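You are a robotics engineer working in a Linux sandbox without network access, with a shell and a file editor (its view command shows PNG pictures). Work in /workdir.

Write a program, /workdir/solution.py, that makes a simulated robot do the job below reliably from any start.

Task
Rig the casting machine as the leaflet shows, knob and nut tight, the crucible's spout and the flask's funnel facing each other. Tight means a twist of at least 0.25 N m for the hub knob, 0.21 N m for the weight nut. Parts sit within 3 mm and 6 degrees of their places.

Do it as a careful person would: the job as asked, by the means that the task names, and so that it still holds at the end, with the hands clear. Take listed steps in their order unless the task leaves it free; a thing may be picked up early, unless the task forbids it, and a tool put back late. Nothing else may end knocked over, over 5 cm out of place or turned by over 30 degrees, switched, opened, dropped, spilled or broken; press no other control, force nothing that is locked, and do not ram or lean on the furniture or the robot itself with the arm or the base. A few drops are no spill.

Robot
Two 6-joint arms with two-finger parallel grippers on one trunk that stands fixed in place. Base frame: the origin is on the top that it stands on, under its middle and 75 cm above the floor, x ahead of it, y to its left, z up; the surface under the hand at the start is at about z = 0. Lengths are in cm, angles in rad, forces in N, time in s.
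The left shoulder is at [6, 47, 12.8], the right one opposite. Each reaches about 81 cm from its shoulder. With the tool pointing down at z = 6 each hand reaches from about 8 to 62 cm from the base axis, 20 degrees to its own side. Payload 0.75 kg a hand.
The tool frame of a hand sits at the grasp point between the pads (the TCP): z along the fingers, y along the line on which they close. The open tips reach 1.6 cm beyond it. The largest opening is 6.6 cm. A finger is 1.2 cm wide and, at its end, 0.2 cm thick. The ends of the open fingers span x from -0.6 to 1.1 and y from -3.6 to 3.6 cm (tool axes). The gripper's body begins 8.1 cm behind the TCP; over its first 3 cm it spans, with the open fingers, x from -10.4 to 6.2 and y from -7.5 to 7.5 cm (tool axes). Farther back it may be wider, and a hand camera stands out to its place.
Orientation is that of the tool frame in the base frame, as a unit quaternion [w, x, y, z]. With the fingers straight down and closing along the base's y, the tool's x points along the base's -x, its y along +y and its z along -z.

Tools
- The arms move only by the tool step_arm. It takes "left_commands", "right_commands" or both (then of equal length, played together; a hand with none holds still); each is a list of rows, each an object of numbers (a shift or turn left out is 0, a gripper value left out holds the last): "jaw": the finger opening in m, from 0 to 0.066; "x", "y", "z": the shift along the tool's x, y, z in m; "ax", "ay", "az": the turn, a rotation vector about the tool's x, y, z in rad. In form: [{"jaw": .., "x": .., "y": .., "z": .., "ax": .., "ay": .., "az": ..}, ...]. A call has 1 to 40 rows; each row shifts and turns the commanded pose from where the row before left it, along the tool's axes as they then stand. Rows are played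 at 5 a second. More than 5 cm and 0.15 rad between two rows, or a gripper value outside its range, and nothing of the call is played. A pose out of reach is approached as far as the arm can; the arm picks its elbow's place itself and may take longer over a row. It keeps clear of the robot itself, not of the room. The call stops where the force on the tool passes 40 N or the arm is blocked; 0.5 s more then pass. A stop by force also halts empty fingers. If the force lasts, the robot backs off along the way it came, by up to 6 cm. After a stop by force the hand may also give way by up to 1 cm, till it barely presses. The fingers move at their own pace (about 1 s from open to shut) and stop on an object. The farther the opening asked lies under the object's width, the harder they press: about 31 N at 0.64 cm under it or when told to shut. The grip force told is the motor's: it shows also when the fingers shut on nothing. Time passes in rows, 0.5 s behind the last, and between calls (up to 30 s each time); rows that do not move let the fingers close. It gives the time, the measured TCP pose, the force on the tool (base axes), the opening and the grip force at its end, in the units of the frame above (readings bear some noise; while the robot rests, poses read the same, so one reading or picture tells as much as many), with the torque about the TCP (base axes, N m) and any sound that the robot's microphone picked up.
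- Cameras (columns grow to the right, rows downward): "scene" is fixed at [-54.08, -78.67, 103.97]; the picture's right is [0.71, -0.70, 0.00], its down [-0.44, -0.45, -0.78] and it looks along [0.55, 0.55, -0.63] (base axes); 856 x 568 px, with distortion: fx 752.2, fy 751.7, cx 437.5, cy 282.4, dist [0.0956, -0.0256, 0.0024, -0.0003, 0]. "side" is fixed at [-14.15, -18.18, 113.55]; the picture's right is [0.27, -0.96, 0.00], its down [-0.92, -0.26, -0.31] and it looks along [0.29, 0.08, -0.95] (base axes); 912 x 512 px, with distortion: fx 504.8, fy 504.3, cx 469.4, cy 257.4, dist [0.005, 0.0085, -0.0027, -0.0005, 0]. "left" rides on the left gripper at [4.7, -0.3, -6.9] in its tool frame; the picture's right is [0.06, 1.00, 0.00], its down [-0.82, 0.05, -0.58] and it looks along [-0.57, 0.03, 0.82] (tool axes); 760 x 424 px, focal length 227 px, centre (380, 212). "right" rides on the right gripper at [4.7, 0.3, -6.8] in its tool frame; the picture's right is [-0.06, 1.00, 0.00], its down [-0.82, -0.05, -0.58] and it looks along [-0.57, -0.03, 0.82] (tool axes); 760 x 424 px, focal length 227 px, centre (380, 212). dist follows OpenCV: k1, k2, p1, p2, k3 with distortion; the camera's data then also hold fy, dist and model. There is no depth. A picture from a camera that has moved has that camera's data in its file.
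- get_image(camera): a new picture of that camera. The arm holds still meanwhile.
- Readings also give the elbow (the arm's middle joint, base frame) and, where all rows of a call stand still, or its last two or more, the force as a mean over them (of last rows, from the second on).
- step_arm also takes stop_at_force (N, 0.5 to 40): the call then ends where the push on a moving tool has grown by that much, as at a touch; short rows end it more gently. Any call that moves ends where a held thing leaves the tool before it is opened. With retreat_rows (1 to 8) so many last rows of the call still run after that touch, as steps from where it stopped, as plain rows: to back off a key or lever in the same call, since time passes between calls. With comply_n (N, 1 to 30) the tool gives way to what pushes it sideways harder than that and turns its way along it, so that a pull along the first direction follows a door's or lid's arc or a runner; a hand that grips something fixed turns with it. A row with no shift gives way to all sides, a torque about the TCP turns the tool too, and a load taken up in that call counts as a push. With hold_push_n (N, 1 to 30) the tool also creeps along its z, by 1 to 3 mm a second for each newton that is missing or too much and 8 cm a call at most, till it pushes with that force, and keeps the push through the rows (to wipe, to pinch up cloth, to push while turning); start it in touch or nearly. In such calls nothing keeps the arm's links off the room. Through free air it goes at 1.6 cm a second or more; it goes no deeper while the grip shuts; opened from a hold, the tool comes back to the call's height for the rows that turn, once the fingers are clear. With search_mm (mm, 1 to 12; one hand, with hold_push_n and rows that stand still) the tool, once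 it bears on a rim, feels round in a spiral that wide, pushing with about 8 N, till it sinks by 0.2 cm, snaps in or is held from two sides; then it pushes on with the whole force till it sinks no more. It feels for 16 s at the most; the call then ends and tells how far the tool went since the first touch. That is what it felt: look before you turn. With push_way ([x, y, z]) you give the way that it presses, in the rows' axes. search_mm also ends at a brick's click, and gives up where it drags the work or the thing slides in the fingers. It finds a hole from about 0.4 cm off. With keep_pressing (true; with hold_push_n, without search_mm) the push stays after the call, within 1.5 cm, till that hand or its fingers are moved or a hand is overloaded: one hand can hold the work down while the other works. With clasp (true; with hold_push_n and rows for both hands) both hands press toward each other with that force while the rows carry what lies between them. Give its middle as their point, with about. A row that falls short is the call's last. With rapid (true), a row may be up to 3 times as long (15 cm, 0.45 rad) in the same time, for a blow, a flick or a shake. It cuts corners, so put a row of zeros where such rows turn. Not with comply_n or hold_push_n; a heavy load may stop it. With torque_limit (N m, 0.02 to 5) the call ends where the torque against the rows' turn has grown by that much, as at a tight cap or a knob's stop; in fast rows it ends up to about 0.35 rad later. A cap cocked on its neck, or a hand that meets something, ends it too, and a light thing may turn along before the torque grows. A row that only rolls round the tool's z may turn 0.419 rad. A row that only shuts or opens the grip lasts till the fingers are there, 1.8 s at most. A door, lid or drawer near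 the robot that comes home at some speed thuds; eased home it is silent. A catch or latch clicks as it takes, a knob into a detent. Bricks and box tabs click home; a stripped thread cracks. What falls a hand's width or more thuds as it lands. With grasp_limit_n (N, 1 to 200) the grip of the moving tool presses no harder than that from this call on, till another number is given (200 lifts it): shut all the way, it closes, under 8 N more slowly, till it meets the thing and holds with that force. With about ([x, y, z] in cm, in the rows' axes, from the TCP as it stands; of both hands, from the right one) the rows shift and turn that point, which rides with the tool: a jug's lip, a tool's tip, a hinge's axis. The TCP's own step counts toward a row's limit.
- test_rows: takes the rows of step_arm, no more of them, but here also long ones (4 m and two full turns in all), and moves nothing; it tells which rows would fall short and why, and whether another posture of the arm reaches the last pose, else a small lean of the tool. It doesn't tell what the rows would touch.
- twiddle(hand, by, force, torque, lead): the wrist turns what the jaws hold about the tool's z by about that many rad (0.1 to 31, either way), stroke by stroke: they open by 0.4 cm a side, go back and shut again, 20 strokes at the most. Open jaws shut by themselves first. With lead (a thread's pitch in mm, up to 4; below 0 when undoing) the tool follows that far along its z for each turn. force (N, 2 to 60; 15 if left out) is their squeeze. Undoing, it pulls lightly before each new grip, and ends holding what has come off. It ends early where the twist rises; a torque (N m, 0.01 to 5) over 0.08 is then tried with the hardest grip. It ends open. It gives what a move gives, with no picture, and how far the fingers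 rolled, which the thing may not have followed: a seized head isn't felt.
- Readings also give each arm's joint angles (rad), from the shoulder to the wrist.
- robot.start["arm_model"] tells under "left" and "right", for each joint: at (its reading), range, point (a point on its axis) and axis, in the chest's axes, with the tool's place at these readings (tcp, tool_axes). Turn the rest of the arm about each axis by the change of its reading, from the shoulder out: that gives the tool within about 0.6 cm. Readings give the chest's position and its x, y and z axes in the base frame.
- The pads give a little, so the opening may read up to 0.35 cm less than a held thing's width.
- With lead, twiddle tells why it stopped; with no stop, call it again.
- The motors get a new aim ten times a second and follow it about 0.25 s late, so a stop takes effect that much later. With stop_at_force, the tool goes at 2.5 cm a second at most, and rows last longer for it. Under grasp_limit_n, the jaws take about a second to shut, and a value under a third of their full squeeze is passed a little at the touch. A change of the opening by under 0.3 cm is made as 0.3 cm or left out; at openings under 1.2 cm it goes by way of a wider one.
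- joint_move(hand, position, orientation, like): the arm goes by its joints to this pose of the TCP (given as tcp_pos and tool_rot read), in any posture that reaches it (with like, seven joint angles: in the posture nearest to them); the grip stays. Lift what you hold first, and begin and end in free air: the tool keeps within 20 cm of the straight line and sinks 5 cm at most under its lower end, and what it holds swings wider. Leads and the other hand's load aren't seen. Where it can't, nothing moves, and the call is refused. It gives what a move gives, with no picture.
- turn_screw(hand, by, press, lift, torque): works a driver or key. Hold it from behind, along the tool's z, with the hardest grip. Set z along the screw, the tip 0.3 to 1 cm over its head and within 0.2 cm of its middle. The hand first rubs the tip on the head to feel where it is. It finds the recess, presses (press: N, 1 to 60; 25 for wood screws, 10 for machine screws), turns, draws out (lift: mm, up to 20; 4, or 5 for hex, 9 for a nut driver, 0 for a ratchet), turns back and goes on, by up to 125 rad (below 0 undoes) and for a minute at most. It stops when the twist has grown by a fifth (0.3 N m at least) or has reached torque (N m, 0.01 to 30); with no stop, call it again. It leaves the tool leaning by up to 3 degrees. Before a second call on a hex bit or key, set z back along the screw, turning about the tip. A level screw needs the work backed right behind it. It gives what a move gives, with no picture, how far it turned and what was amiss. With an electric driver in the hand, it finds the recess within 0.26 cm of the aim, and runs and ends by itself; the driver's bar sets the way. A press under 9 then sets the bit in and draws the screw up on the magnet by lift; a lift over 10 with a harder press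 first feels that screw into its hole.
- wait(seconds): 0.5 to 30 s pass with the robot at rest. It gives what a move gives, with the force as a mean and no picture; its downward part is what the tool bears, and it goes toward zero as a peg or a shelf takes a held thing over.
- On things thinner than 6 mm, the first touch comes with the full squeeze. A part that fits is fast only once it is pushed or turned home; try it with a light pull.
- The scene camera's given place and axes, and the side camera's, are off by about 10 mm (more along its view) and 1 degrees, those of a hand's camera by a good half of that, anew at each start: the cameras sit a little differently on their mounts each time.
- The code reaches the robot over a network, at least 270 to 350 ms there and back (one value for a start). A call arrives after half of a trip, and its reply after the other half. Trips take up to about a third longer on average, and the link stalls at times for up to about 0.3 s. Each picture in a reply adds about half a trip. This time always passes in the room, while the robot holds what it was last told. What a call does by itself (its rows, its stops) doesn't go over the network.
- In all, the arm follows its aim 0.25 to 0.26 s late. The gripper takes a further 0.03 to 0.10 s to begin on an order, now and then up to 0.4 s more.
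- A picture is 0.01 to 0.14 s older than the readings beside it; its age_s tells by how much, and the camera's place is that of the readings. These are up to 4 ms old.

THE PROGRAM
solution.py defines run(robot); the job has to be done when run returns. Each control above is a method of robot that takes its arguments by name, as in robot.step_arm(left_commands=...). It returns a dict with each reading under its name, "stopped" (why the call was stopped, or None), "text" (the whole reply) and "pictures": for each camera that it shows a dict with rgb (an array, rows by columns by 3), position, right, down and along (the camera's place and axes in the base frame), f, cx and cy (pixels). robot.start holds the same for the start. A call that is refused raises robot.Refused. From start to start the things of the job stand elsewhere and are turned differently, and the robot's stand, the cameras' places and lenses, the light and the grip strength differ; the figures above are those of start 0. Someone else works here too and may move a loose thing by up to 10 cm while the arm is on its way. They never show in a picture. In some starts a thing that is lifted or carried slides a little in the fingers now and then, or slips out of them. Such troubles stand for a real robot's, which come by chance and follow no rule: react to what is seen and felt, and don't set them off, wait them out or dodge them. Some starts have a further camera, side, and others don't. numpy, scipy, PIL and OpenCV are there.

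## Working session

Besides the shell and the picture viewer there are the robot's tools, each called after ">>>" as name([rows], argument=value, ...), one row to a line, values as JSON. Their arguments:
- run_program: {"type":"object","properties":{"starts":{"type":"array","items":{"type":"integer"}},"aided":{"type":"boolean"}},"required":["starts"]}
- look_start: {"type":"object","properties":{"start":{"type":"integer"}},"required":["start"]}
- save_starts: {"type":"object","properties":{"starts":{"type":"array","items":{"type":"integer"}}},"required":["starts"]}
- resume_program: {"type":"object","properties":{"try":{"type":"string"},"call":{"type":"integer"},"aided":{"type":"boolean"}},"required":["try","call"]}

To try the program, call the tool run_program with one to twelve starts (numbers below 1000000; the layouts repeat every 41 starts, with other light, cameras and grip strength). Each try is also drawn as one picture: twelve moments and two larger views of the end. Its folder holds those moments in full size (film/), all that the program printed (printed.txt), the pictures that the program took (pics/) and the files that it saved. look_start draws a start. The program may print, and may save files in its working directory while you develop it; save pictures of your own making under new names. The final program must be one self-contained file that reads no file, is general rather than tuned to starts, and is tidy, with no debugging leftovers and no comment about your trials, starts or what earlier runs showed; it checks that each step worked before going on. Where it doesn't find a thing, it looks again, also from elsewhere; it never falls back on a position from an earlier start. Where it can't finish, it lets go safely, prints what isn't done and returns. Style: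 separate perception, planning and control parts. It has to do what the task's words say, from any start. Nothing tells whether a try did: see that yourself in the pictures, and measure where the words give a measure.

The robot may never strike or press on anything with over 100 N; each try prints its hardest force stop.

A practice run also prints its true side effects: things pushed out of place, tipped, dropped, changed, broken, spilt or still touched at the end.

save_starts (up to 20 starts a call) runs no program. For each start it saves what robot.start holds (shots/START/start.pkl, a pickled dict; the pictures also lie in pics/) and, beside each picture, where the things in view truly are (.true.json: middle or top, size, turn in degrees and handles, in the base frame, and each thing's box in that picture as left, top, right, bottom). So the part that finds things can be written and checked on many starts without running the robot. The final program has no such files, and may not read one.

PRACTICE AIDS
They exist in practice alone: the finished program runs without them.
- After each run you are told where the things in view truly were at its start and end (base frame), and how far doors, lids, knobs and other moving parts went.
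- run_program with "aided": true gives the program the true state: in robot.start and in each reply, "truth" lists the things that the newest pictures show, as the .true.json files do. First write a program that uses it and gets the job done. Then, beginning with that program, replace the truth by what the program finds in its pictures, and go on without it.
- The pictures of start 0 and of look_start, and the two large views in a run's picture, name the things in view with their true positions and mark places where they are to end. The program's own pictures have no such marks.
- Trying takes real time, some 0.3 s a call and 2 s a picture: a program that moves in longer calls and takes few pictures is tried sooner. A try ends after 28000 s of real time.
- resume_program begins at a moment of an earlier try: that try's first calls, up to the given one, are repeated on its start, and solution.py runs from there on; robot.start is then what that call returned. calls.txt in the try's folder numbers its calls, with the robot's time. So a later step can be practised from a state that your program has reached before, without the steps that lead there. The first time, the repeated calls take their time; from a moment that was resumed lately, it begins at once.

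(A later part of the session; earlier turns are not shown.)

View /tmp/m.png

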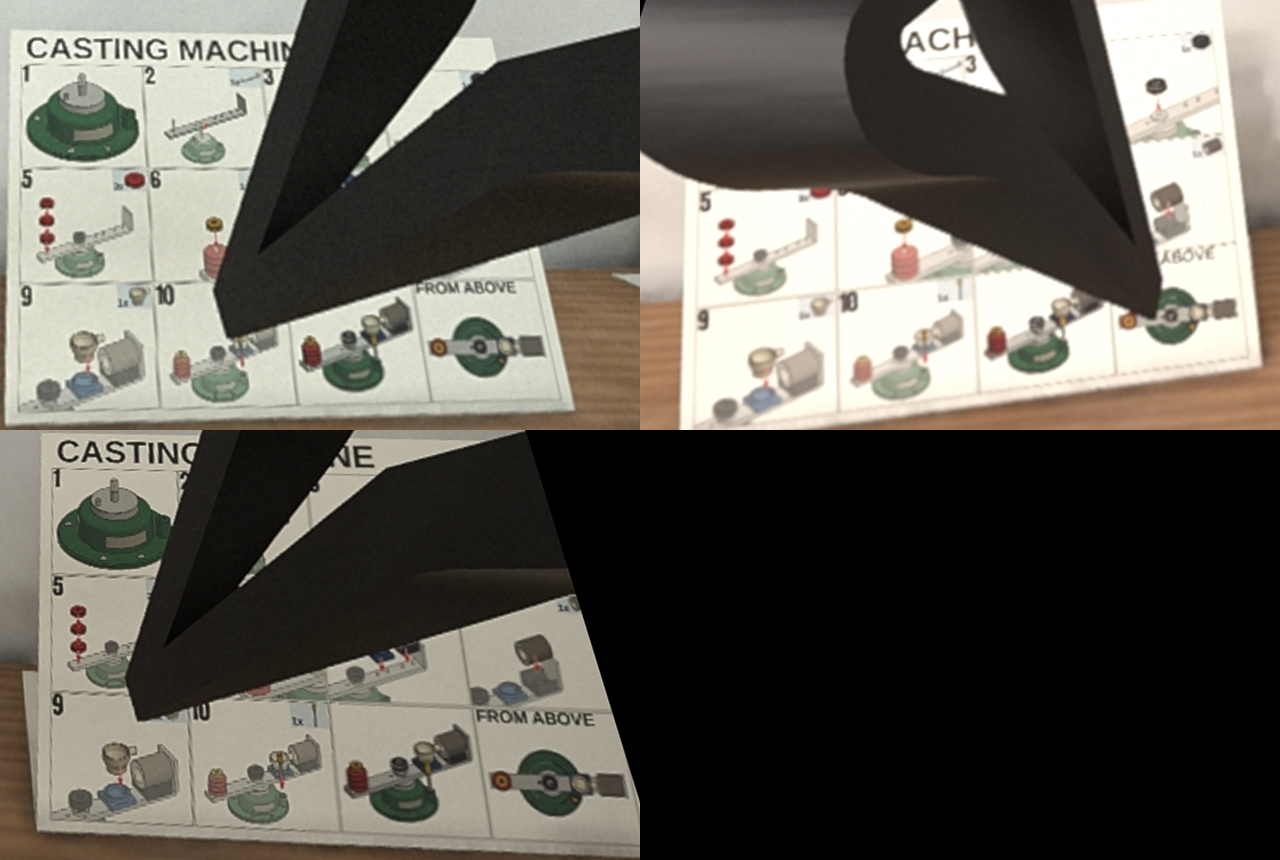

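```bash
cd /workdir && cat sm.sh; cat src/x_dev.py 2>/dev/null || cat x_dev.py; cat src/q_hand.py
```

```text
#!/bin/bash
# short summary of a run's logs
for d in /workdir/runs/$1_start*; do echo "== $(basename $d): $(grep -c ===== $d/log.txt) moves, $(grep -c 'search ' $d/log.txt) searches, $(grep -c entered $d/log.txt) entries, $(grep -c ' lowered' $d/log.txt) lowerings"; grep -E "TROUBLE|lost|missing \['|Error" $d/log.txt | sed "s/\['gap.*//; s/(stopped in row.*hand): /(/; s/; the commanded.*//" | tr '\n' '|' | cut -c1-600; echo; done
import pickle, time, os, traceback, sys
np.set_printoptions(precision=2,suppress=True,linewidth=170)
class EndOfRecord(BaseException): pass
def records(folder):
    with open(folder+'/record.pkl','rb') as f:
        while True:
            try: yield pickle.load(f)
            except EOFError: return
class Refused(Exception): pass
class Proxy:
    """records the replies; can replay the first calls of an earlier record"""
    def __init__(self,robot,folder=None,upto=10**9,record=True):
        self.robot=robot; self.n=0; self.upto=upto if folder else 0; self.truth={}; self.last=None
        self.Refused=robot.Refused if robot else Refused
        self.old=records(folder) if folder else None
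        self.start=next(self.old) if folder else dict(robot.start)
        self.f=open('record.pkl','wb') if record else None
        self.save(self.start); self.note(self.start)
    def save(self,x):
        if self.f: pickle.dump(x,self.f); self.f.flush()
    def note(self,r):
        self.last=r
        if r.get('truth'): self.truth=r['truth']
    def __getattr__(self,name):
        def call(**kw):
            self.n+=1
            if self.n<=self.upto:
                try: oname,okw,r=next(self.old)
                except StopIteration: raise EndOfRecord()
                if oname!=name: print('REPLAY MISMATCH',self.n,oname,name); raise EndOfRecord()
            else:
                if self.robot is None: raise EndOfRecord()
                try: r=dict(getattr(self.robot,name)(**kw))
                except self.robot.Refused as e: r=dict(refused=str(e))
            self.save((name,kw,r))
            if 'refused' in r: raise self.Refused(r['refused'])
            self.note(r); return r
        return call
PROXY=None; LOGF=sys.stdout
def D(*a):
    if PROXY.n>=PROXY.upto or PROXY.robot is None: print('[%d]'%PROXY.n,*a,flush=True,file=LOGF)
def mmdeg(d): return np.round(d*[10,10,10,57.3,57.3,57.3],1)
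def run(robot):
    global PROXY,LOGF
    LOGF=open('log.txt','w')
    cfg=open('/workdir/resume.txt').read().split() if os.path.exists('/workdir/resume.txt') and 'arm_model' not in robot.start or robot.start['clock']>0.5 else []
    PROXY=Proxy(robot,'/workdir/runs/'+cfg[0],int(cfg[1])) if cfg else Proxy(robot)
    t0=time.process_time()
    try: main(PROXY)
    except Exception: traceback.print_exc(file=LOGF); print(traceback.format_exc()[-200:])
    import resource
    print('calls',PROXY.n,'cpu %.0f'%(time.process_time()-t0),'MB',resource.getrusage(0).ru_maxrss//1024)

def state(A): return 'gap %.2f/%.0f F %s Tz %.2f j5 %.2f'%(A.gap,A.reply[A.side+'_finger_force'],np.round(A.force,1),A.reply[A.side+'_ft_torque'][2],A.q[5])
def TRUTH(thing):
    c=[t for t in PROXY.truth if thing.kind.name.split()[-1] == t['name'].split()[-1].replace('counter','')]
    if not c: return ''
    t=min(c,key=lambda t:np.linalg.norm(thing.middle-t['centre'])); return 'truth',t['centre'],t['yaw'],t['tilt']


class Hand(Arm):
    """What one arm does with the parts.

    load is the thing that it holds, held_by the grip on it, hold its pose in the tool's frame, and aloft tells that nothing
    else bears it.
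    """

    SWEEP = 2.65

    def __init__(self, robot, side):
        super().__init__(robot, side)
        self.scene, self.load, self.held_by, self.hold, self.hold_known, self.aloft = None, None, None, None, False, False
        self.sign, self.parked = (1 if side == "left" else -1), False

    def look(self):
        """Takes a shot, and finds in it how the load lies in the fingers."""
        shot = Shot(self.picture(), self.eye, self.q, round(self.gap, 1))
        if self.load:
            self.check_grip()
            holds = [self.hold] if self.hold_known else [self.hold, self.held_by.squared(self.hold)]
            fit = fit_held(self.scene, self.load, shot, holds, self.hold_known)
            if fit.support < 0.35:
                raise Trouble("the %s does not show in the fingers" % self.load.kind.name)
            self.hold, self.hold_known, self.load.pose = fit.pose, True, shot.tool @ fit.pose
            shot.blockers.append((self.load.shape, inverse(self.eye.mount) @ self.hold))
        self.scene.watch(shot)
        return shot

    def check_grip(self):
        if not -0.9 < self.gap - self.held_by.width < 0.55:
            raise Trouble("the fingers do not hold the %s squarely" % self.load.kind.name)

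    def grip(self, squeeze=200):
        if self.send([], 0.0, 2, grasp_limit_n=squeeze):
            raise Trouble("the %s fingers were held up" % self.side)

    def open(self, gap):
        self.send([], gap, 2)

    def travel(self, goal, gap=None):
        """Goes to a pose by a way that keeps clear of everything known."""
        load = (self.load.shape, self.hold) if self.load else None
        poses = route(self.kin, self.tool, goal, self.scene.obstacles([self.load]), max(self.gap, gap or 0), load)
        if poses is None:
            raise Trouble("the %s arm has no free way" % self.side)
        self.parked = False
        self.follow(self.joints_along(poses), gap)

    def park(self):
        if not self.parked:
            self.travel(tool_pose([28, 45 * self.sign, 30], 0), self.OPEN)
            self.parked = True

    def withdraw(self, by):
        self.retreat(-self.tool[:3, 2], by, 1.2)

    def pick(self, thing, way, rise):
        """Looks at a thing twice on the way down to it, takes it and lifts it; tells whether it was there."""
        grip = GRIPS[thing.kind]

        def grasp(back=0.0):
            return backed(thing.pose @ grip.poses[way], back)

        self.travel(pulled_in(self.kin, grasp(grip.standoff + 5), grasp(grip.standoff)), grip.opening)
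        if not fit_loose(self.scene, thing, self.look(), 0.8):
            return False
        self.approach(grasp(grip.standoff), grasp(grip.standoff + 1))
        if not fit_loose(self.scene, thing, self.look(), 0.3):
            return False
        free = self.force
        self.approach(grasp(), grasp(grip.standoff))
        D("at grasp", mmdeg(difference(self.tool, grasp())), state(self))
        if (inverse(self.tool) @ grasp())[2, 3] > 0.55 or np.linalg.norm(self.force - free) > 13:
            raise Trouble("the fingers do not get down to the %s" % thing.kind.name)
        self.load, self.hold, self.hold_known = thing, inverse(self.tool) @ thing.pose, False
        self.hold[1, 3] -= apply(self.hold, grip.at)[1]
        self.grip(grip.squeeze)
        self.held_by = grip.got(way, self.gap)
        D("closed", state(self))
        self.check_grip()
        if rise:
            self.lift(rise)
        self.look()
        return True

    def lift(self, by):
        self.aloft = True
        self.retreat(Z, by, 0.7)

    def carry(self, where):
        """The tool's pose that has the load at where."""
        return where @ inverse(self.hold)

    def press(self, start, farthest, force=3.5):
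        """Goes down from a pose, in short stages, until it meets a force."""
        free = self.force[2]
        for stage in np.array_split(np.arange(0.1, farthest + 0.1, 0.1), max(1, round(farthest / 0.35))):
            self.follow(self.joints_along([lifted(start, -gone) for gone in stage]), rest=3, touching=True)
            behind = stage[-1] - start[2, 3] + self.tool[2, 3]
            D("  press %.2f behind %.2f" % (stage[-1], behind), mmdeg(difference(self.tool, start)), state(self))
            if behind > 0.9 or behind > 0.15 and self.force[2] - free > force:
                return

    def steer(self, goal, force, guided=False):
        """Lowers the load to a point by the shoulder, in steps so small that no joint trembles; tells whether it met a force.

        Unless something guides the load, the wrist keeps it over that point.
        """
        free, slack = self.force[2], (self.tool @ self.hold)[2, 3] - goal[2] + 0.8
        for count in range(60):
            tool, jacobian = self.kin.forward(self.q)
            lever = tool[:3, :3] @ self.hold[:3, 3]
            miss = (goal - tool[:3, 3] - lever) * [not guided, not guided, 1]
            D("  steer", np.round(10 * miss, 1), state(self))
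            if miss[2] > -0.02 or self.force[2] - free > force or slack < 0:
                break
            if miss[2] < -0.55:
                self.trim()
            down = 0.1 * (np.linalg.norm(miss[:2]) < 0.04 + 0.001 * count or miss[2] > -0.3)
            change, slack = np.zeros(6), slack - down
            change[[1, 3, 4]] = np.linalg.solve((carried(lever) @ jacobian)[:3, [1, 3, 4]],
                                                np.r_[np.clip(0.6 * miss[:2], -0.08, 0.08), -down])
            self.push([self.aim + change / 2, self.aim + change])
        return miss[2] <= -0.02

    def let_go(self):
        grip, self.load.pose, self.load, self.aloft = GRIPS[self.load.kind], self.tool @ self.hold, None, False
        self.relax()
        self.open(max(grip.opening, self.gap + 0.8))
        self.withdraw(grip.standoff + 1.5)

    def abandon(self):
        """Lowers the load onto whatever is under it, and lets go."""
        with contextlib.suppress(Trouble):
            self.press(self.tool, self.tool[2, 3])
        with contextlib.suppress(Trouble):
            self.let_go()

    def set_down(self, where):
        """Stands the load on the table."""
        self.travel(self.carry(lifted(where, 2.0)))
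        with contextlib.suppress(Trouble):
            self.look()
        self.approach(self.carry(lifted(where, 0.8)), self.carry(lifted(where, 1.6)))
        self.press(self.tool, self.tool[2, 3] - self.carry(where)[2, 3] + 0.7, force=3.0)
        self.let_go()

    def sight(self, shaky=False):
        """Takes a shot and finds the machine in it."""
        shot = self.look()
        if not fit_machine(self.scene, shot, shaky):
            raise Trouble("the machine does not show")
        return shot

    def enter(self, step, target):
        """Brings the load over its place by eye, and lowers it until it is guided; target() gives that place."""
        def over(height):
            return lifted(target(), step.entry + height)

        for height in (1.2, 0.65, 0.65, 0.65):
            goal = self.carry(over(height))
            self.approach(goal, self.kin.forward(self.dipped(self.kin.solve(goal, self.q), -0.7))[0])
            self.sight()
            miss = difference(over(0.6), self.load.pose) * [1, 1, 1, 1, 1, step.period > 0]
            D("hover", mmdeg(miss), state(self))
            if np.all(abs(miss) < [0.25, 0.25, 0.35, 0.015, 0.015, 0.015]):
                break
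        if self.steer(over(-0.4)[:3, 3], 2.5):
            D("touched", mmdeg(difference(self.tool @ self.hold, over(0))), state(self))
            self.shake()
            self.steer(over(-0.4)[:3, 3], 1.5, guided=True)
        self.sight()
        D("entered", mmdeg(difference(self.load.pose, over(0))), state(self))
        return self.load.pose[2, 3] < over(-0.15)[2, 3] and angle_between(self.load.pose[:3, 2], target()[:3, 2]) < 0.1

    def wobble(self, place, lean, way):
        """Rocks the load round its axis while bearing down on it ever more, until it sinks."""
        free, depth = self.force[2], 0.0
        for phases in np.split(np.arange(1, 97) * np.pi / 12, 12):
            depths = depth + np.linspace(0, 0.08, 9)[1:] * (self.force[2] - free < 4.5)
            leans = lean * np.minimum(phases, 1)[:, None] * np.c_[np.cos(phases), way * np.sin(phases)]
            poses = [self.carry(nudged(place, np.r_[0, 0, -down, tipping, 0])) for tipping, down in zip(leans, depths)]
            self.follow(self.joints_along(poses), rest=1, touching=True)
            depth = depths[-1]
            D("  wobble %.2f" % depth, mmdeg(difference(self.tool @ self.hold, place)), state(self))
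            if place[2, 3] - (self.tool @ self.hold)[2, 3] > 0.25:
                return

    def seat(self, step, target):
        """Slides the load down to its place, rocking it where it sticks; a threaded one goes as far as its thread."""
        def upright():
            place = target() @ pose(rotation=turn(-step.nose * Y))
            return pose([*place[:2, 3], self.load.pose[2, 3]], place[:3, :3])

        if np.linalg.norm(difference(self.load.pose, upright())[3:]) > 0.05:
            self.move(self.carry(upright()), touching=True)
        for attempt in range(5):
            if attempt:
                self.wobble(upright(), step.rock * (0.9 + 0.1 * attempt), (-1) ** attempt)
                self.sight()
            self.press(self.carry(upright()), self.load.pose[2, 3] - target()[2, 3] + 0.7)
            self.sight()
            D("lowered", mmdeg(difference(self.load.pose, target())), state(self))
            height, lean = self.load.pose[2, 3] - target()[2, 3], angle_between(self.load.pose[:3, 2], target()[:3, 2])
            if height < step.entry - 0.25 if step.twist else height < 0.25 and lean < step.lean:
                return
        raise Trouble("the %s sticks on its way down" % step.kind.name)

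    def centre(self, play, target):
        """Moves the load within the play that it has at its place, by eye, until it is in the middle."""
        def off(where):
            return difference(inverse(target()) @ where, np.eye(4)) @ play / (play @ play)

        for _ in range(3):
            miss = off(self.load.pose)
            D("centre %.2f" % miss, mmdeg(difference(self.load.pose, target())), state(self))
            if abs(miss) < 0.08:
                return
            self.relax()
            start = self.tool @ self.hold
            for lead in np.arange(0.1, abs(miss) + 0.8, 0.1):
                where = target() @ nudged(inverse(target()) @ start, -np.sign(miss) * lead * play)
                self.follow(self.joints_along([self.carry(where)]), rest=3, touching=True)
                D("  lead %.1f %.2f" % (lead, off(self.tool @ self.hold) - off(start)), state(self))
                if np.sign(miss) * (off(start) - off(self.tool @ self.hold)) > abs(miss) - 0.05:
                    break
            self.sight()

    def mount(self, step, target):
        """Brings the load to its place, or on down if it has entered already, and lets go of it there."""
        if self.aloft:
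            over = self.carry(lifted(target() @ pose(-step.short * X), step.entry + 2.0))
            self.travel(pulled_in(self.kin, lifted(over, 1.0), over))
        self.sight()
        for _ in range(5):
            if not self.aloft or self.enter(step, target):
                break
            self.lift(target()[2, 3] + step.entry + 1.5 - self.load.pose[2, 3])
            self.sight()
        else:
            raise Trouble("the %s does not go onto its place" % step.kind.name)
        self.aloft = False
        self.seat(step, target)
        if step.play is not None:
            self.centre(step.play, target)
        if step.twist:
            self.screw(step, target)
        self.let_go()

    def rolling(self, axis, angle, pace, sink=0.0):
        """The postures in which the tool turns clockwise about a body's z axis, pace a row, and sinks along it."""
        shares = np.linspace(0, 1, int(abs(angle) / pace) + 2)[1:]
        return self.joints_along([axis @ pose(-s * sink * Z, turn(-s * angle * Z)) @ inverse(axis) @ self.tool for s in shares])

    def regrip(self, step, target, roll):
        """Lets go of a threaded part, rolls the wrist back to an angle, and takes the part anew by eye."""
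        part, grip, self.load = self.load, GRIPS[step.kind], None

        def grasp():
            place = lifted(target(), max(part.pose[2, 3] - target()[2, 3], 0.0)) @ grip.poses[0, 0]
            yaw = heading(self.tool[:3, 0]) - heading(place[:3, 0])
            return target() @ pose(rotation=turn(yaw * Z)) @ inverse(target()) @ place

        self.open(grip.opening + 0.3)
        self.move(backed(grasp(), 0.3), step=0.5, rest=3)
        self.follow(self.rolling(target(), self.roll - roll, 0.12))
        shot = self.sight(shaky=True)
        if not fit_mounted(self.scene, part, [shot], lifted(target(), part.pose[2, 3] - target()[2, 3])):
            raise Trouble("the %s does not show on its thread" % step.kind.name)
        self.approach(grasp(), backed(grasp(), 0.6))
        D("regrip height %.2f" % (part.pose[2, 3] - target()[2, 3]), mmdeg(difference(self.tool, grasp())), TRUTH(part))
        self.load, self.hold = part, inverse(self.tool) @ part.pose
        self.grip()
        self.check_grip()

    def twist(self, target, angle, pace, torque):
        """Turns a threaded part on by an angle; tells whether its torque grew by so much on the way."""
        postures = self.rolling(target(), angle, pace, THREAD * angle)
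        stop = self.send(list(self.aims_for(postures)), rest=0, torque_limit=torque)
        D("twist %.2f" % torque, state(self), stop[:18], mmdeg(difference(self.tool, self.kin.forward(postures[-1])[0])))
        if stop and "torque" not in stop:
            raise Trouble("the %s arm was held up (%s)" % (self.side, stop))
        return bool(stop)

    def screw(self, step, target):
        """Runs a threaded part down its thread stroke by stroke, and tightens it with as much margin as the grip bears."""
        for _ in range(20):
            roll = self.roll
            met = self.twist(target, roll + self.SWEEP, 0.12, 0.12)
            self.load.pose = lifted(self.load.pose, -THREAD * (roll - self.roll))
            seated = met and self.load.pose[2, 3] - target()[2, 3] < 0.2
            self.regrip(step, target, np.clip(self.roll + 0.5, -1, 2.0) if seated else self.SWEEP)
            if seated:
                break
        else:
            raise Trouble("the %s does not run down its thread" % step.kind.name)
        for margin in (0.2, 0.2, 0.15, 0.1, 0.1, 0.07, 0.05, 0.03, 0.03):
            if self.twist(target, 0.6, 0.03, step.twist + margin):
                return
            self.regrip(step, target, np.clip(self.roll + 0.5, -1, 2.0))
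        raise Trouble("the %s does not get tight" % step.kind.name)
```

```bash
cd /workdir && sed -n 1,135p src/l_plan.py; grep -n "def seated" -A28 src/l_plan.py; grep -n "def target" -A22 src/l_plan.py; grep -n "def place_for" -A14 src/l_plan.py
```

```text
# ======================================================================================
# Planning
# ======================================================================================

TURNS = np.arange(24) * np.pi / 12
PITCHES, ROLLS = np.radians([(pitch, roll) for roll in (0, -7, 7, -14, 14) for pitch in (0, -15, 15, -28, 28, -37, 37, -44, 44)]
                            + [(way * pitch, 0) for pitch in (60, 75, 90, 112, 134, 180) for way in (-1, 1)]).T
UNROLLED = np.argmax(PITCHES == PITCHES[:, None], axis=1)
UNFIT = 1e3
LENS = np.array([4.7, 0, -6.9, 1])


def least(costs):
    return tuple(map(int, np.unravel_index(np.argmin(costs), costs.shape)))


def shortfall(gap, wanted):
    return np.maximum(wanted - gap, 0)


class Grip:
    """The ways to hold a kind of part: a table of tool poses in its frame, by lean and by turn.

    The pads meet the part at the point at, with the tips staying at the height floor or over it.
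    They lie square on it at the given turns (in steps of TURNS, and opposite to them) and with no
    roll; at the turns askew, or rolled by up to roll, they hold it well enough to set it down
    elsewhere. From standoff farther back the tips are clear of it. It can be stood upright by a
    hand that leans by up to flattest; let go of while it leans by up to sway, it falls upright.
    A makeshift is a grip at another spot, whose ways serve to set the part down where these fail.
    """

    def __init__(self, kind, at, floor, width, turns=range(12), askew=(), roll=0.0, standoff=2.5, squeeze=200,
                 flattest=0.768, sway=0.6, opening=None, makeshift=None):
        self.kind, self.at, self.width, self.standoff, self.squeeze = kind, np.array(at, float), width, standoff, squeeze
        self.opening, self.flattest, self.sway, self.steep = opening or width + 1.2, flattest, sway, abs(PITCHES) > flattest + 0.1
        self.poses = np.array([[pose(self.at, turn(angle * Z)) @ grasp for angle in TURNS]
                               for grasp in map(self.grasp, PITCHES, ROLLS, itertools.repeat(self.at[2] - floor))])
        self.costs = np.add.outer(np.where(abs(ROLLS) > roll, UNFIT, 25 * abs(ROLLS)),
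                                  [0 if i % 12 in turns else 7 if i % 12 in askew else UNFIT for i in range(len(TURNS))])
        usable = self.costs < UNFIT
        self.costs[usable] += UNFIT * (HAND.clearance(lifted(self.poses[usable], 50), cKDTree(kind.shape.skin + 50 * Z)) < 0.6)
        self.square = self.costs == 0
        for way in map(tuple, np.argwhere(usable & ~self.square)):
            low, high = self.flanks(self.poses[way])
            self.poses[way] = self.poses[way] @ pose((low + high) / 2 * Y)
            self.costs[way] += 30 * shortfall((self.opening - high + low) / 2, 0.4)
        self.makeshift, self.borrowed = makeshift, np.zeros_like(usable)
        if makeshift:
            self.borrowed = borrowed = ~usable & ~self.steep[:, None] & (makeshift.costs < UNFIT)
            self.poses[borrowed], self.costs[borrowed] = makeshift.poses[borrowed], makeshift.costs[borrowed] + 10

    def flanks(self, tool):
        """How far the part reaches toward either finger of a tool at its grasp."""
        x, y, z = apply(inverse(tool), self.kind.shape.skin).T
        between = y[(abs(x - PAD) < 0.7 + 0.29 * (1.6 - z)) & (z < 1.8)]
        return between.min(), between.max()

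    def grasp(self, pitch, roll, depth):
        slant = abs(np.sin(roll)) / 2
        depth = max(depth - 0.53 * abs(np.sin(pitch)) - self.opening * slant, self.width * slant - 0.15)
        inset = np.clip(depth / np.cos(pitch), 0.2, 1.6)
        inset, rise = (inset, max(0.0, inset * np.cos(pitch) - depth)) if abs(pitch) < 0.9 else (0.4, 0.0)
        return pose(rise * Z, FINGERS_DOWN @ turn(roll * X) @ turn(pitch * Y)) @ pose([-PAD, 0, inset - 1.6])

    def got(self, way, gap):
        """The grip that fingers have which came in a way and shut to a gap: this one or its makeshift."""
        return min((self, self.makeshift), key=lambda grip: abs(grip.width - gap)) if self.borrowed[way] else self

    def nearest(self, hold, among=True):
        """The way of holding that is most like a hold (the part's pose in the tool's frame)."""
        return least(np.where(among, -np.einsum("...ij,ji", self.poses[..., :3, :3], hold[:3, :3]), UNFIT))

    def squared(self, hold):
        """A hold as it is once the pads have turned the part square to them and drawn it to their middle."""
        across = hold[:3, :3] @ self.poses[self.nearest(hold, self.square)][:3, 1]
        contact = apply(hold, self.at)
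        return pose(contact * [1, 0, 1], turn(swing(across, Y))) @ pose(-contact) @ hold


GRIPS = {grip.kind: grip for grip in (
    Grip(BAR, (BAR_BALANCE, 0, 0.7), 0.2, 3.6, turns=[0], roll=0.25),
    Grip(WASHER, (0, 0, 0.5), 0.2, 3.0),
    Grip(KNOB, (0, 0, 1.5), 0.35, 4.0, standoff=3.0),
    Grip(WEIGHT, (0, 0, 0.8), 0.3, 4.6),
    Grip(NUT, (0, 0, 1.1), 0.25, 3.0),
    Grip(CARRIAGE, (0, 0, 0.6), 0.2, 4.8, turns=[0, 6], askew=[1, 5, 7, 11], standoff=2.8, opening=6.2,
         makeshift=Grip(CARRIAGE, (0, 0, 1.45), 0.88, 4.44)),
    Grip(CRADLE, (0, 0, 1.9), 0.6, 5.2, turns=[0], askew=[1, 11], roll=0.25, standoff=3.2, opening=6.6,
         makeshift=Grip(CRADLE, (0, 0, 0.6), 0.2, 4.8, turns=[6], askew=[5, 7], opening=6.6)),
    Grip(FLASK, (0, 0, 0), -0.6, 5.0, turns=[0], askew=[1, 11], roll=0.25, standoff=4.2, opening=6.6,
         makeshift=Grip(FLASK, (0, 0, 0), -0.6, 5.5, turns=[6], askew=[5, 7], roll=0.13, opening=6.6)),
    Grip(CRUCIBLE, (0, 0, 3.65), 2.5, 4.85, turns=[0, 1, 2, 10, 11], askew=[3, 9], roll=0.13, squeeze=15),
    Grip(ROD, (0, 0, 9.2), 8.3, 1.4, standoff=2.8, flattest=1.05, sway=0.05))}


class Step:
    """One step of the leaflet: a part goes down to a place on its carrier, and meets it entry above that.

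    twist is the torque that makes it tight, nose the angle by which its hole has to lead on the way
    down lest it lock, and rock the angle by which it is rocked where it sticks. play is the nudge by
    which it can still be moved once it is down, as much as takes it 1 cm; short tells how far short of
    its place it is brought there. It is let go of while it leans by less than lean; slack and skew tell
    how far off it may then seem to rest.
    """

    def __init__(self, kind, carrier, place, entry, twist=0.0, nose=0.0, rock=0.06, play=None, short=0.0, slack=0.28, skew=None):
        self.kind, self.carrier, self.place, self.entry = kind, carrier, np.array(place, float), entry
        self.twist, self.nose, self.rock, self.play, self.short = twist, nose, rock, play, short
        self.lean = 0.09 if kind.period else 0.2
        self.slack, self.skew = slack, skew or self.lean
        self.period = 2 * np.pi if kind is FLASK else kind.period
        self.ways = GRIPS[kind].square & (PITCHES == 0 if twist else ~GRIPS[kind].steep)[:, None]

    def target(self, carrier, angle=0.0):
        return carrier @ pose(self.place, turn(angle * Z))


def on_spindle(kind, z, **more):
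    return Step(kind, BASE, (0, 0, z), SPINDLE_TOP - z, **more)


def on_stud(kind, z, **more):
    return Step(kind, BAR, (STUD, 0, z), STUD_TOP - z, **more)


STEPS = [on_spindle(BAR, HUB_TOP, nose=0.008, rock=0.036, play=np.eye(6)[5] / CRADLE_AT, slack=0.42),
         on_spindle(WASHER, HUB_TOP + BAR_THICKNESS),
         on_spindle(KNOB, HUB_TOP + BAR_THICKNESS + 0.8, twist=0.25),
         *(on_stud(WEIGHT, BAR_THICKNESS + 1.4 * i) for i in range(WEIGHT.count)),
         on_stud(NUT, BAR_THICKNESS + 1.4 * WEIGHT.count, twist=0.21),
         Step(CARRIAGE, BAR, (CARRIAGE_AT, 0, BAR_THICKNESS), 0.8),
         Step(CRADLE, BAR, (CRADLE_AT, 0, BAR_THICKNESS), 0.8),
         Step(FLASK, BAR, (CRADLE_AT, 0, BAR_THICKNESS + 3.65), 0.5, play=np.eye(6)[0], short=1.3, slack=0.24),
263:    def seated(self, step, where):
264-        off = self.offset(step, where)
265-        return np.linalg.norm(off[:3]) < step.slack and np.linalg.norm(off[3:]) < step.skew
266-
267-    def rise(self, thing):
268-        """How far a thing has to be lifted to be free."""
269-        return max([3.0] + [self.target(step)[2, 3] + step.entry + 1.5 - thing.pose[2, 3] for step in STEPS
270-                            if np.linalg.norm((self.target(step) - thing.pose)[:2, 3]) < 1.5])
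271-
272-    def search_points(self, kind, around):
273-        """Where to look for a thing, one point after the other: around a point first, if one is given, and then all over.
274-
275-        What is glimpsed meanwhile is followed up at once.
276-        """
277-        def worth_a_look(point):
278-            return (-8 < point[0] < 68 and abs(point[1]) < 62 and all(np.linalg.norm(point - other) > 2.5 for other in visited)
279-                    and all(np.linalg.norm(point - thing.core) > 1.5 for thing in self.scene.things))
280-
281-        visited, grid = [], [np.array([x, y, 6.0]) for x in (16, 35, 54) for y in (-36, -12, 12, 36)]
282-        grid += [np.array([2, y, 3.0]) for y in (-22, 22)]
283-        if around is None:
284-            sweep = [*filter(worth_a_look, self.scene.leads()), *grid]
285-        else:
286-            sweep = [np.r_[around[:2], 6], *sorted(grid, key=lambda point: np.linalg.norm(point - around))]
287-        for point in sweep:
288-            for _ in range(2):
289-                glimpses = [glimpse for glimpse in self.scene.glimpses[kind] if glimpse[0] > 0.27 and worth_a_look(glimpse[1])]
290-                if glimpses:
291-                    visited.append(max(glimpses, key=lambda glimpse: glimpse[0])[1])
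116:    def target(self, carrier, angle=0.0):
117-        return carrier @ pose(self.place, turn(angle * Z))
118-
119-
120-def on_spindle(kind, z, **more):
121-    return Step(kind, BASE, (0, 0, z), SPINDLE_TOP - z, **more)
122-
123-
124-def on_stud(kind, z, **more):
125-    return Step(kind, BAR, (STUD, 0, z), STUD_TOP - z, **more)
126-
127-
128-STEPS = [on_spindle(BAR, HUB_TOP, nose=0.008, rock=0.036, play=np.eye(6)[5] / CRADLE_AT, slack=0.42),
129-         on_spindle(WASHER, HUB_TOP + BAR_THICKNESS),
130-         on_spindle(KNOB, HUB_TOP + BAR_THICKNESS + 0.8, twist=0.25),
131-         *(on_stud(WEIGHT, BAR_THICKNESS + 1.4 * i) for i in range(WEIGHT.count)),
132-         on_stud(NUT, BAR_THICKNESS + 1.4 * WEIGHT.count, twist=0.21),
133-         Step(CARRIAGE, BAR, (CARRIAGE_AT, 0, BAR_THICKNESS), 0.8),
134-         Step(CRADLE, BAR, (CRADLE_AT, 0, BAR_THICKNESS), 0.8),
135-         Step(FLASK, BAR, (CRADLE_AT, 0, BAR_THICKNESS + 3.65), 0.5, play=np.eye(6)[0], short=1.3, slack=0.24),
136-         Step(CRUCIBLE, BAR, (CARRIAGE_AT, 0, BAR_THICKNESS + 0.9), 0.9, slack=0.22, skew=0.065),
137-         Step(ROD, BASE, (*SOCKET, 0.8), SOCKET_TOP - 0.8)]
138-
--
228:    def target(self, step, angle=0.0):
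229-        bar = self.scene.mounted.get(STEPS[0])
230-        carrier = self.scene.base.pose if step.carrier is BASE else bar.pose if bar else self.target(STEPS[0])
231-        return step.target(carrier, angle)
232-
233-    def future(self, until=None):
234-        """The bodies that will have been mounted before a step, or at the end."""
235-        steps = itertools.takewhile(lambda step: step is not until, self.pending())
236-        return [(step.kind.shape, self.target(step)) for step in steps]
237-
238-    def turn_at(self, step, where, period):
239-        """The turn of a part at where against a step's place, to the nearest period."""
240-        angle = heading((inverse(self.target(step)) @ where)[:3, 0])
241-        return period * round(angle / period) if period else angle
242-
243-    def place_for(self, step, thing):
244-        """A step's place, turned so that it looks the same and comes nearest to how a thing lies."""
245-        return self.target(step, self.turn_at(step, thing.pose, thing.kind.period))
246-
247-    def offset(self, step, where):
248-        """How far a part at where lies from a step's place."""
249-        return difference(where, self.target(step, self.turn_at(step, where, step.period)))
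250-
243:    def place_for(self, step, thing):
244-        """A step's place, turned so that it looks the same and comes nearest to how a thing lies."""
245-        return self.target(step, self.turn_at(step, thing.pose, thing.kind.period))
246-
247-    def offset(self, step, where):
248-        """How far a part at where lies from a step's place."""
249-        return difference(where, self.target(step, self.turn_at(step, where, step.period)))
250-
251-    def uppermost(self):
252-        """The steps done on whose parts no other lies."""
253-        done = [step for step in STEPS if step in self.scene.mounted]
254-        return [step for i, step in enumerate(done)
255-                if all(np.linalg.norm((self.target(step) - self.target(later))[:2, 3]) > 1.5 for later in done[i + 1:])]
256-
257-    def guided(self, step, where):
```

```bash
cd /workdir && grep -n "flask" runs/050_start161/log.txt | tail -12 | cut -c1-220; awk '/===== .*flask/{f=1} f' runs/050_start161/log.txt | grep -v "steer\|route\|press " | head -50 | cut -c1-200; du -sh runs/050_start161/record.pkl; ls runs/04[0-9]_start*/record.pkl runs/03[3-9]_start*/record.pkl 2>/dev/null | wc -l
```

```text
24:[36]   rescue flask 33.6 4.0 flask
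25:[36] ===== casting arm : flask cost 4.0 (1, 0, 0) None [ 47.5  -31.     2.49] [41.43 -8.86  2.5 ] tilt 0.00
27:[38]   loose flask sup 0.55 cov 1.00 n 202 [ 0.5 -0.  -0.9  0.9 -0.8  0.9]
28:[40]   loose flask sup 0.59 cov 1.00 n 260 [0.2 0.1 0.2 2.3 1.4 0.1]
689:[719]   loose flask sup 0.70 cov 1.00 n 180 [ 2.   2.5 -1.6 -0.  -1.4 -1. ]
691:[719] ===== flask : flask cost 0.0 (1, 0, 0) 0.0 None [ 47.73 -30.35   2.34] tilt 0.03
693:[721]   loose flask sup 0.60 cov 1.00 n 205 [-1.5 -0.5  1.2  3.5 -0.4  1.7]
694:[723]   loose flask sup 0.57 cov 1.00 n 263 [ 0.2  0.3  0.3 -0.   0.5 -0.6]
735:[759]   mounted flask cov 0.86 [('0.58', 167, array([-0.7, -1.8,  0.4, -2. , -0. , -2.3])), ('0.57', 166, array([-1.2, -1.3,  1.2, -2.2, -0.5, -2.3])), ('0.53', 170, array([-2.5, -0.1,  3.2, -2.8, -0.3, -2.1])), ('0.
737:[759] placed flask [-0.7 -1.8  0.4 -2.  -0.  -2.3] ('truth', [37.5, -7.8, 11.0], -91.0, 9)
876:[883]   mounted flask cov 1.00 [('0.69', 194, array([-0.9, -1.8, -0.3,  0.2,  0. , -0.5])), ('0.70', 194, array([-0.9, -1.9, -0.3, -0.2,  0.5, -0.6])), ('0.49', 198, array([-1.3, -2.7,  2.2,  0.7,  4.5, -0.7])), ('0.
877:[883] placed flask [-0.9 -1.8 -0.3  0.2  0.  -0.5] ('truth', [37.5, -7.8, 11.0], -91.0, 9)
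[36] ===== casting arm : flask cost 4.0 (1, 0, 0) None [ 47.5  -31.     2.49] [41.43 -8.86  2.5 ] tilt 0.00
[38]   loose flask sup 0.55 cov 1.00 n 202 [ 0.5 -0.  -0.9  0.9 -0.8  0.9]
[40]   loose flask sup 0.59 cov 1.00 n 260 [0.2 0.1 0.2 2.3 1.4 0.1]
[41] at grasp [ 0.6 -1.8 -0.6 -0.1  0.3  0.3] gap 6.60/0 F [0.3 0.3 0.8] Tz 0.01 j5 -0.02
[42] closed gap 4.92/33 F [0.8 0.3 3.1] Tz -0.01 j5 -0.02
[44]   held sup 0.57 n 308 [ 0.7  0.1 -0.9 -0.   0.7  0.5] moved 0.55 n 308 [ 0.7  0.1 -1.  -0.2  0.7  0.4]
[46]   held sup 0.63 n 307 [-0.   0.   0.1 -0.   0.   0. ] moved 0.63 n 307 [-0.   0.   0.1 -0.   0.   0. ]
[53] ===== casting arm : casting arm cost 1.3 (0, 0, 0) 0.0 None [25.16  3.74 -0.02] tilt 0.00
[56]   loose casting arm sup 0.80 cov 0.97 n 381 [-0.5  0.2  0.   0.1 -0.1 -0. ]
[58]   loose casting arm sup 0.83 cov 0.97 n 312 [ 0.2  0.1  0.4 -0.2  0.  -0. ]
[59] at grasp [ 1.2 -0.4 -0.5  0.  -0.1  0.1] gap 4.80/0 F [ 0.6 -0.4  0.9] Tz -0.04 j5 -0.53
[60] closed gap 3.56/33 F [0.6 0.1 5.5] Tz -0.12 j5 -0.53
[62]   held sup 0.79 n 280 [-0.5  0.1 -0.3 -0.5 -0.5 -0. ] moved 0.79 n 281 [-0.4  0.1 -0.3 -0.5 -0.5 -0. ]
[64]   held sup 0.79 n 280 [-0.3 -0.  -0.   0.2  0.  -0. ] moved 0.79 n 280 [-0.3 -0.  -0.   0.4  0.   0. ]
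[64]   machine 0.78 [(128, 0.74)] [ 0.1 -0.1  0.3  0.  -0.1 -0. ] 
[66]   held sup 0.80 n 280 [-0.  -0.   0.   0.1  0.   0. ] moved 0.80 n 280 [-0.  -0.   0.   0.3  0.   0. ]
[66]   machine 0.77 [(127, 0.74)] [-0.1  0.   0.1  0.1 -0.  -0.2] 
[66] hover [ 1.8  2.5 -5.   0.2 -0.1 -0.3] gap 3.56/33 F [ 0.7 -0.7 -3.5] Tz -0.05 j5 -0.67
[68]   held sup 0.80 n 280 [-0.  -0.  -0.   0.1 -0.  -0. ] moved 0.80 n 281 [-0.  -0.  -0.   0.2 -0.  -0. ]
[68]   machine 0.74 [(144, 0.65)] [-0.2  0.2 -0.1 -0.   0.1  0. ] 
[68] hover [0.1 0.3 0.2 0.1 0.1 0.2] gap 3.56/33 F [ 0.6 -0.4 -3.8] Tz -0.04 j5 -0.68
[89]   held sup 0.79 n 280 [-0. -0. -0. -0.  0. -0.] moved 0.79 n 280 [ 0.  -0.  -0.   0.   0.1 -0. ]
[89]   machine 0.75 [(154, 0.74)] [ 0.  -0.  -0.1  0.   0.1  0. ] 
[89] entered [-0.3 -0.1 -4.8  1.1  0.1  0. ] gap 3.56/33 F [-1.3  1.6 -4.6] Tz 0.02 j5 -0.68
[95]   held sup 0.75 n 271 [ 0.3 -0.2 -1.1  0.1  2.1 -0.3] moved 0.76 n 272 [ 0.3 -0.2 -1.2  0.   2.2 -0.4]
[95]   machine 0.73 [(165, 0.64)] [-0.1 -0.  -0.2 -0.1  0.2 -0. ] 
[95] lowered [ 0.3 -0.6 15.8  1.6  0.1  0.9] gap 3.56/33 F [-1.9  1.4  6.4] Tz 0.12 j5 -0.67
[96]   wobble 0.08 [ 0.2 -0.9 -0.2 -1.4 -1.8 -0.4] gap 3.56/33 F [ 0.9 -2.8 -1.9] Tz 0.09 j5 -0.70
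[97]   wobble 0.16 [-0.1 -0.7 -0.2 -1.3  1.9 -0.4] gap 3.56/33 F [-4.5  3.2 -5.1] Tz 0.07 j5 -0.73
[98]   wobble 0.24 [ 0.3 -0.8 -0.5  1.6  0.  -0.2] gap 3.56/33 F [ 0.6 -1.5 -1.4] Tz 0.05 j5 -0.69
[99]   wobble 0.32 [ 0.5 -0.9 -5.5 -1.  -1.5 -0.2] gap 3.56/33 F [ 1.7 -2.4 -3.4] Tz 0.10 j5 -0.70
[100]   held sup 0.80 n 268 [ 0.2 -0.  -0.5 -0.   0.8 -0.1] moved 0.80 n 270 [ 0.3 -0.1 -0.5  0.   0.8 -0.1]
[100]   machine 0.68 [(171, 0.45)] [ 0.3  0.3  0.5  0.2 -0.3  0. ] 
[105]   held sup 0.79 n 265 [ 0.1  0.  -0.1 -0.2  0.3 -0. ] moved 0.77 n 272 [ 0.4  0.  -0.2 -0.2  0.2 -0. ]
[105]   machine 0.68 [(165, 0.57)] [-0.2  0.1 -0.3 -0.1  0.1 -0.1] 
[105] lowered [ 0.3 -0.6 -0.1 -0.3 -0.2 -0. ] gap 3.56/32 F [-2.8  1.9  1. ] Tz 0.11 j5 -0.71
[105] centre -0.01 [ 0.3 -0.6 -0.1 -0.3 -0.2 -0. ] gap 3.56/32 F [-2.8  1.9  1. ] Tz 0.11 j5 -0.71
[109]   machine 0.72 [(252, 0.56)] [ 0.3 -0.7 -0.3 -0.2  0.1 -0.2] 
[109]   mounted casting arm cov 0.97 [('0.63', 365, array([0. , 0. , 0.1, 0.7, 0.1, 0.2])), ('0.58', 366, array([ 0.1, -0.1, -0.3,  0.2,  0.2,  0.2])), ('0.80', 358, array([ 0. , -0.4,  0.7,  2. , -0.
[109] placed casting arm [ 0.  -0.4  0.7  2.  -0.   0.3] ('truth', [37.5, 4.6, 9.9], -90.0, 2)
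[109] ===== washer : washer cost 3.6 (0, 0, 15) 2.356194490192345 None [48.4  12.09 -0.07] tilt 0.00
[111]   loose washer sup 0.92 cov 0.90 n 107 [-0.4 -0.6 -0.1 -0.1 -0.  -0. ]
[113]   loose washer sup 0.83 cov 0.87 n 127 [ 0.   0.2  0.9 -0.4  0.5 -0.1]
[114] at grasp [ 0.2 -0.7  2.  -0.2  0.1 -0. ] gap 4.16/0 F [ 0.4 -0.3  1. ] Tz 0.02 j5 -1.88
[115] closed gap 2.68/33 F [-1.   0.9  2.2] Tz 0.02 j5 -1.89
[117]   held sup 0.82 n 103 [ 0.5  0.  -1.7  0.   0.9  0. ] moved 0.83 n 103 [ 0.7  0.  -2.1  0.1  1.7  0. ]
[119]   held sup 0.63 n 103 [ 0.   0.1 -0.  -0.2  0.1  0. ] moved 0.65 n 101 [-1.1 -0.1  1.5 -1.1 -2.6  0. ]
[119]   machine 0.76 [(226, 0.68), (333, 0.72)] [-0.2  0.4  0.   0.1  0.1 -0. ] [-0.  -0.   0.  -0.  -0.   0.1]
[121]   held sup 0.59 n 104 [-0.1 -0.2 -0.1 -0.1 -0.2 -0. ] moved 0.64 n 103 [ 0.1 -0.3 -0.6 -0.6  2.1 -0.1]
[121]   machine 0.78 [(203, 0.73), (359, 0.73)] [ 0.1 -0.1  0.1  0.  -0.1 -0.1] [-0.   0.   0.  -0.  -0.   0.1]
161M	runs/050_start161/record.pkl
128
```

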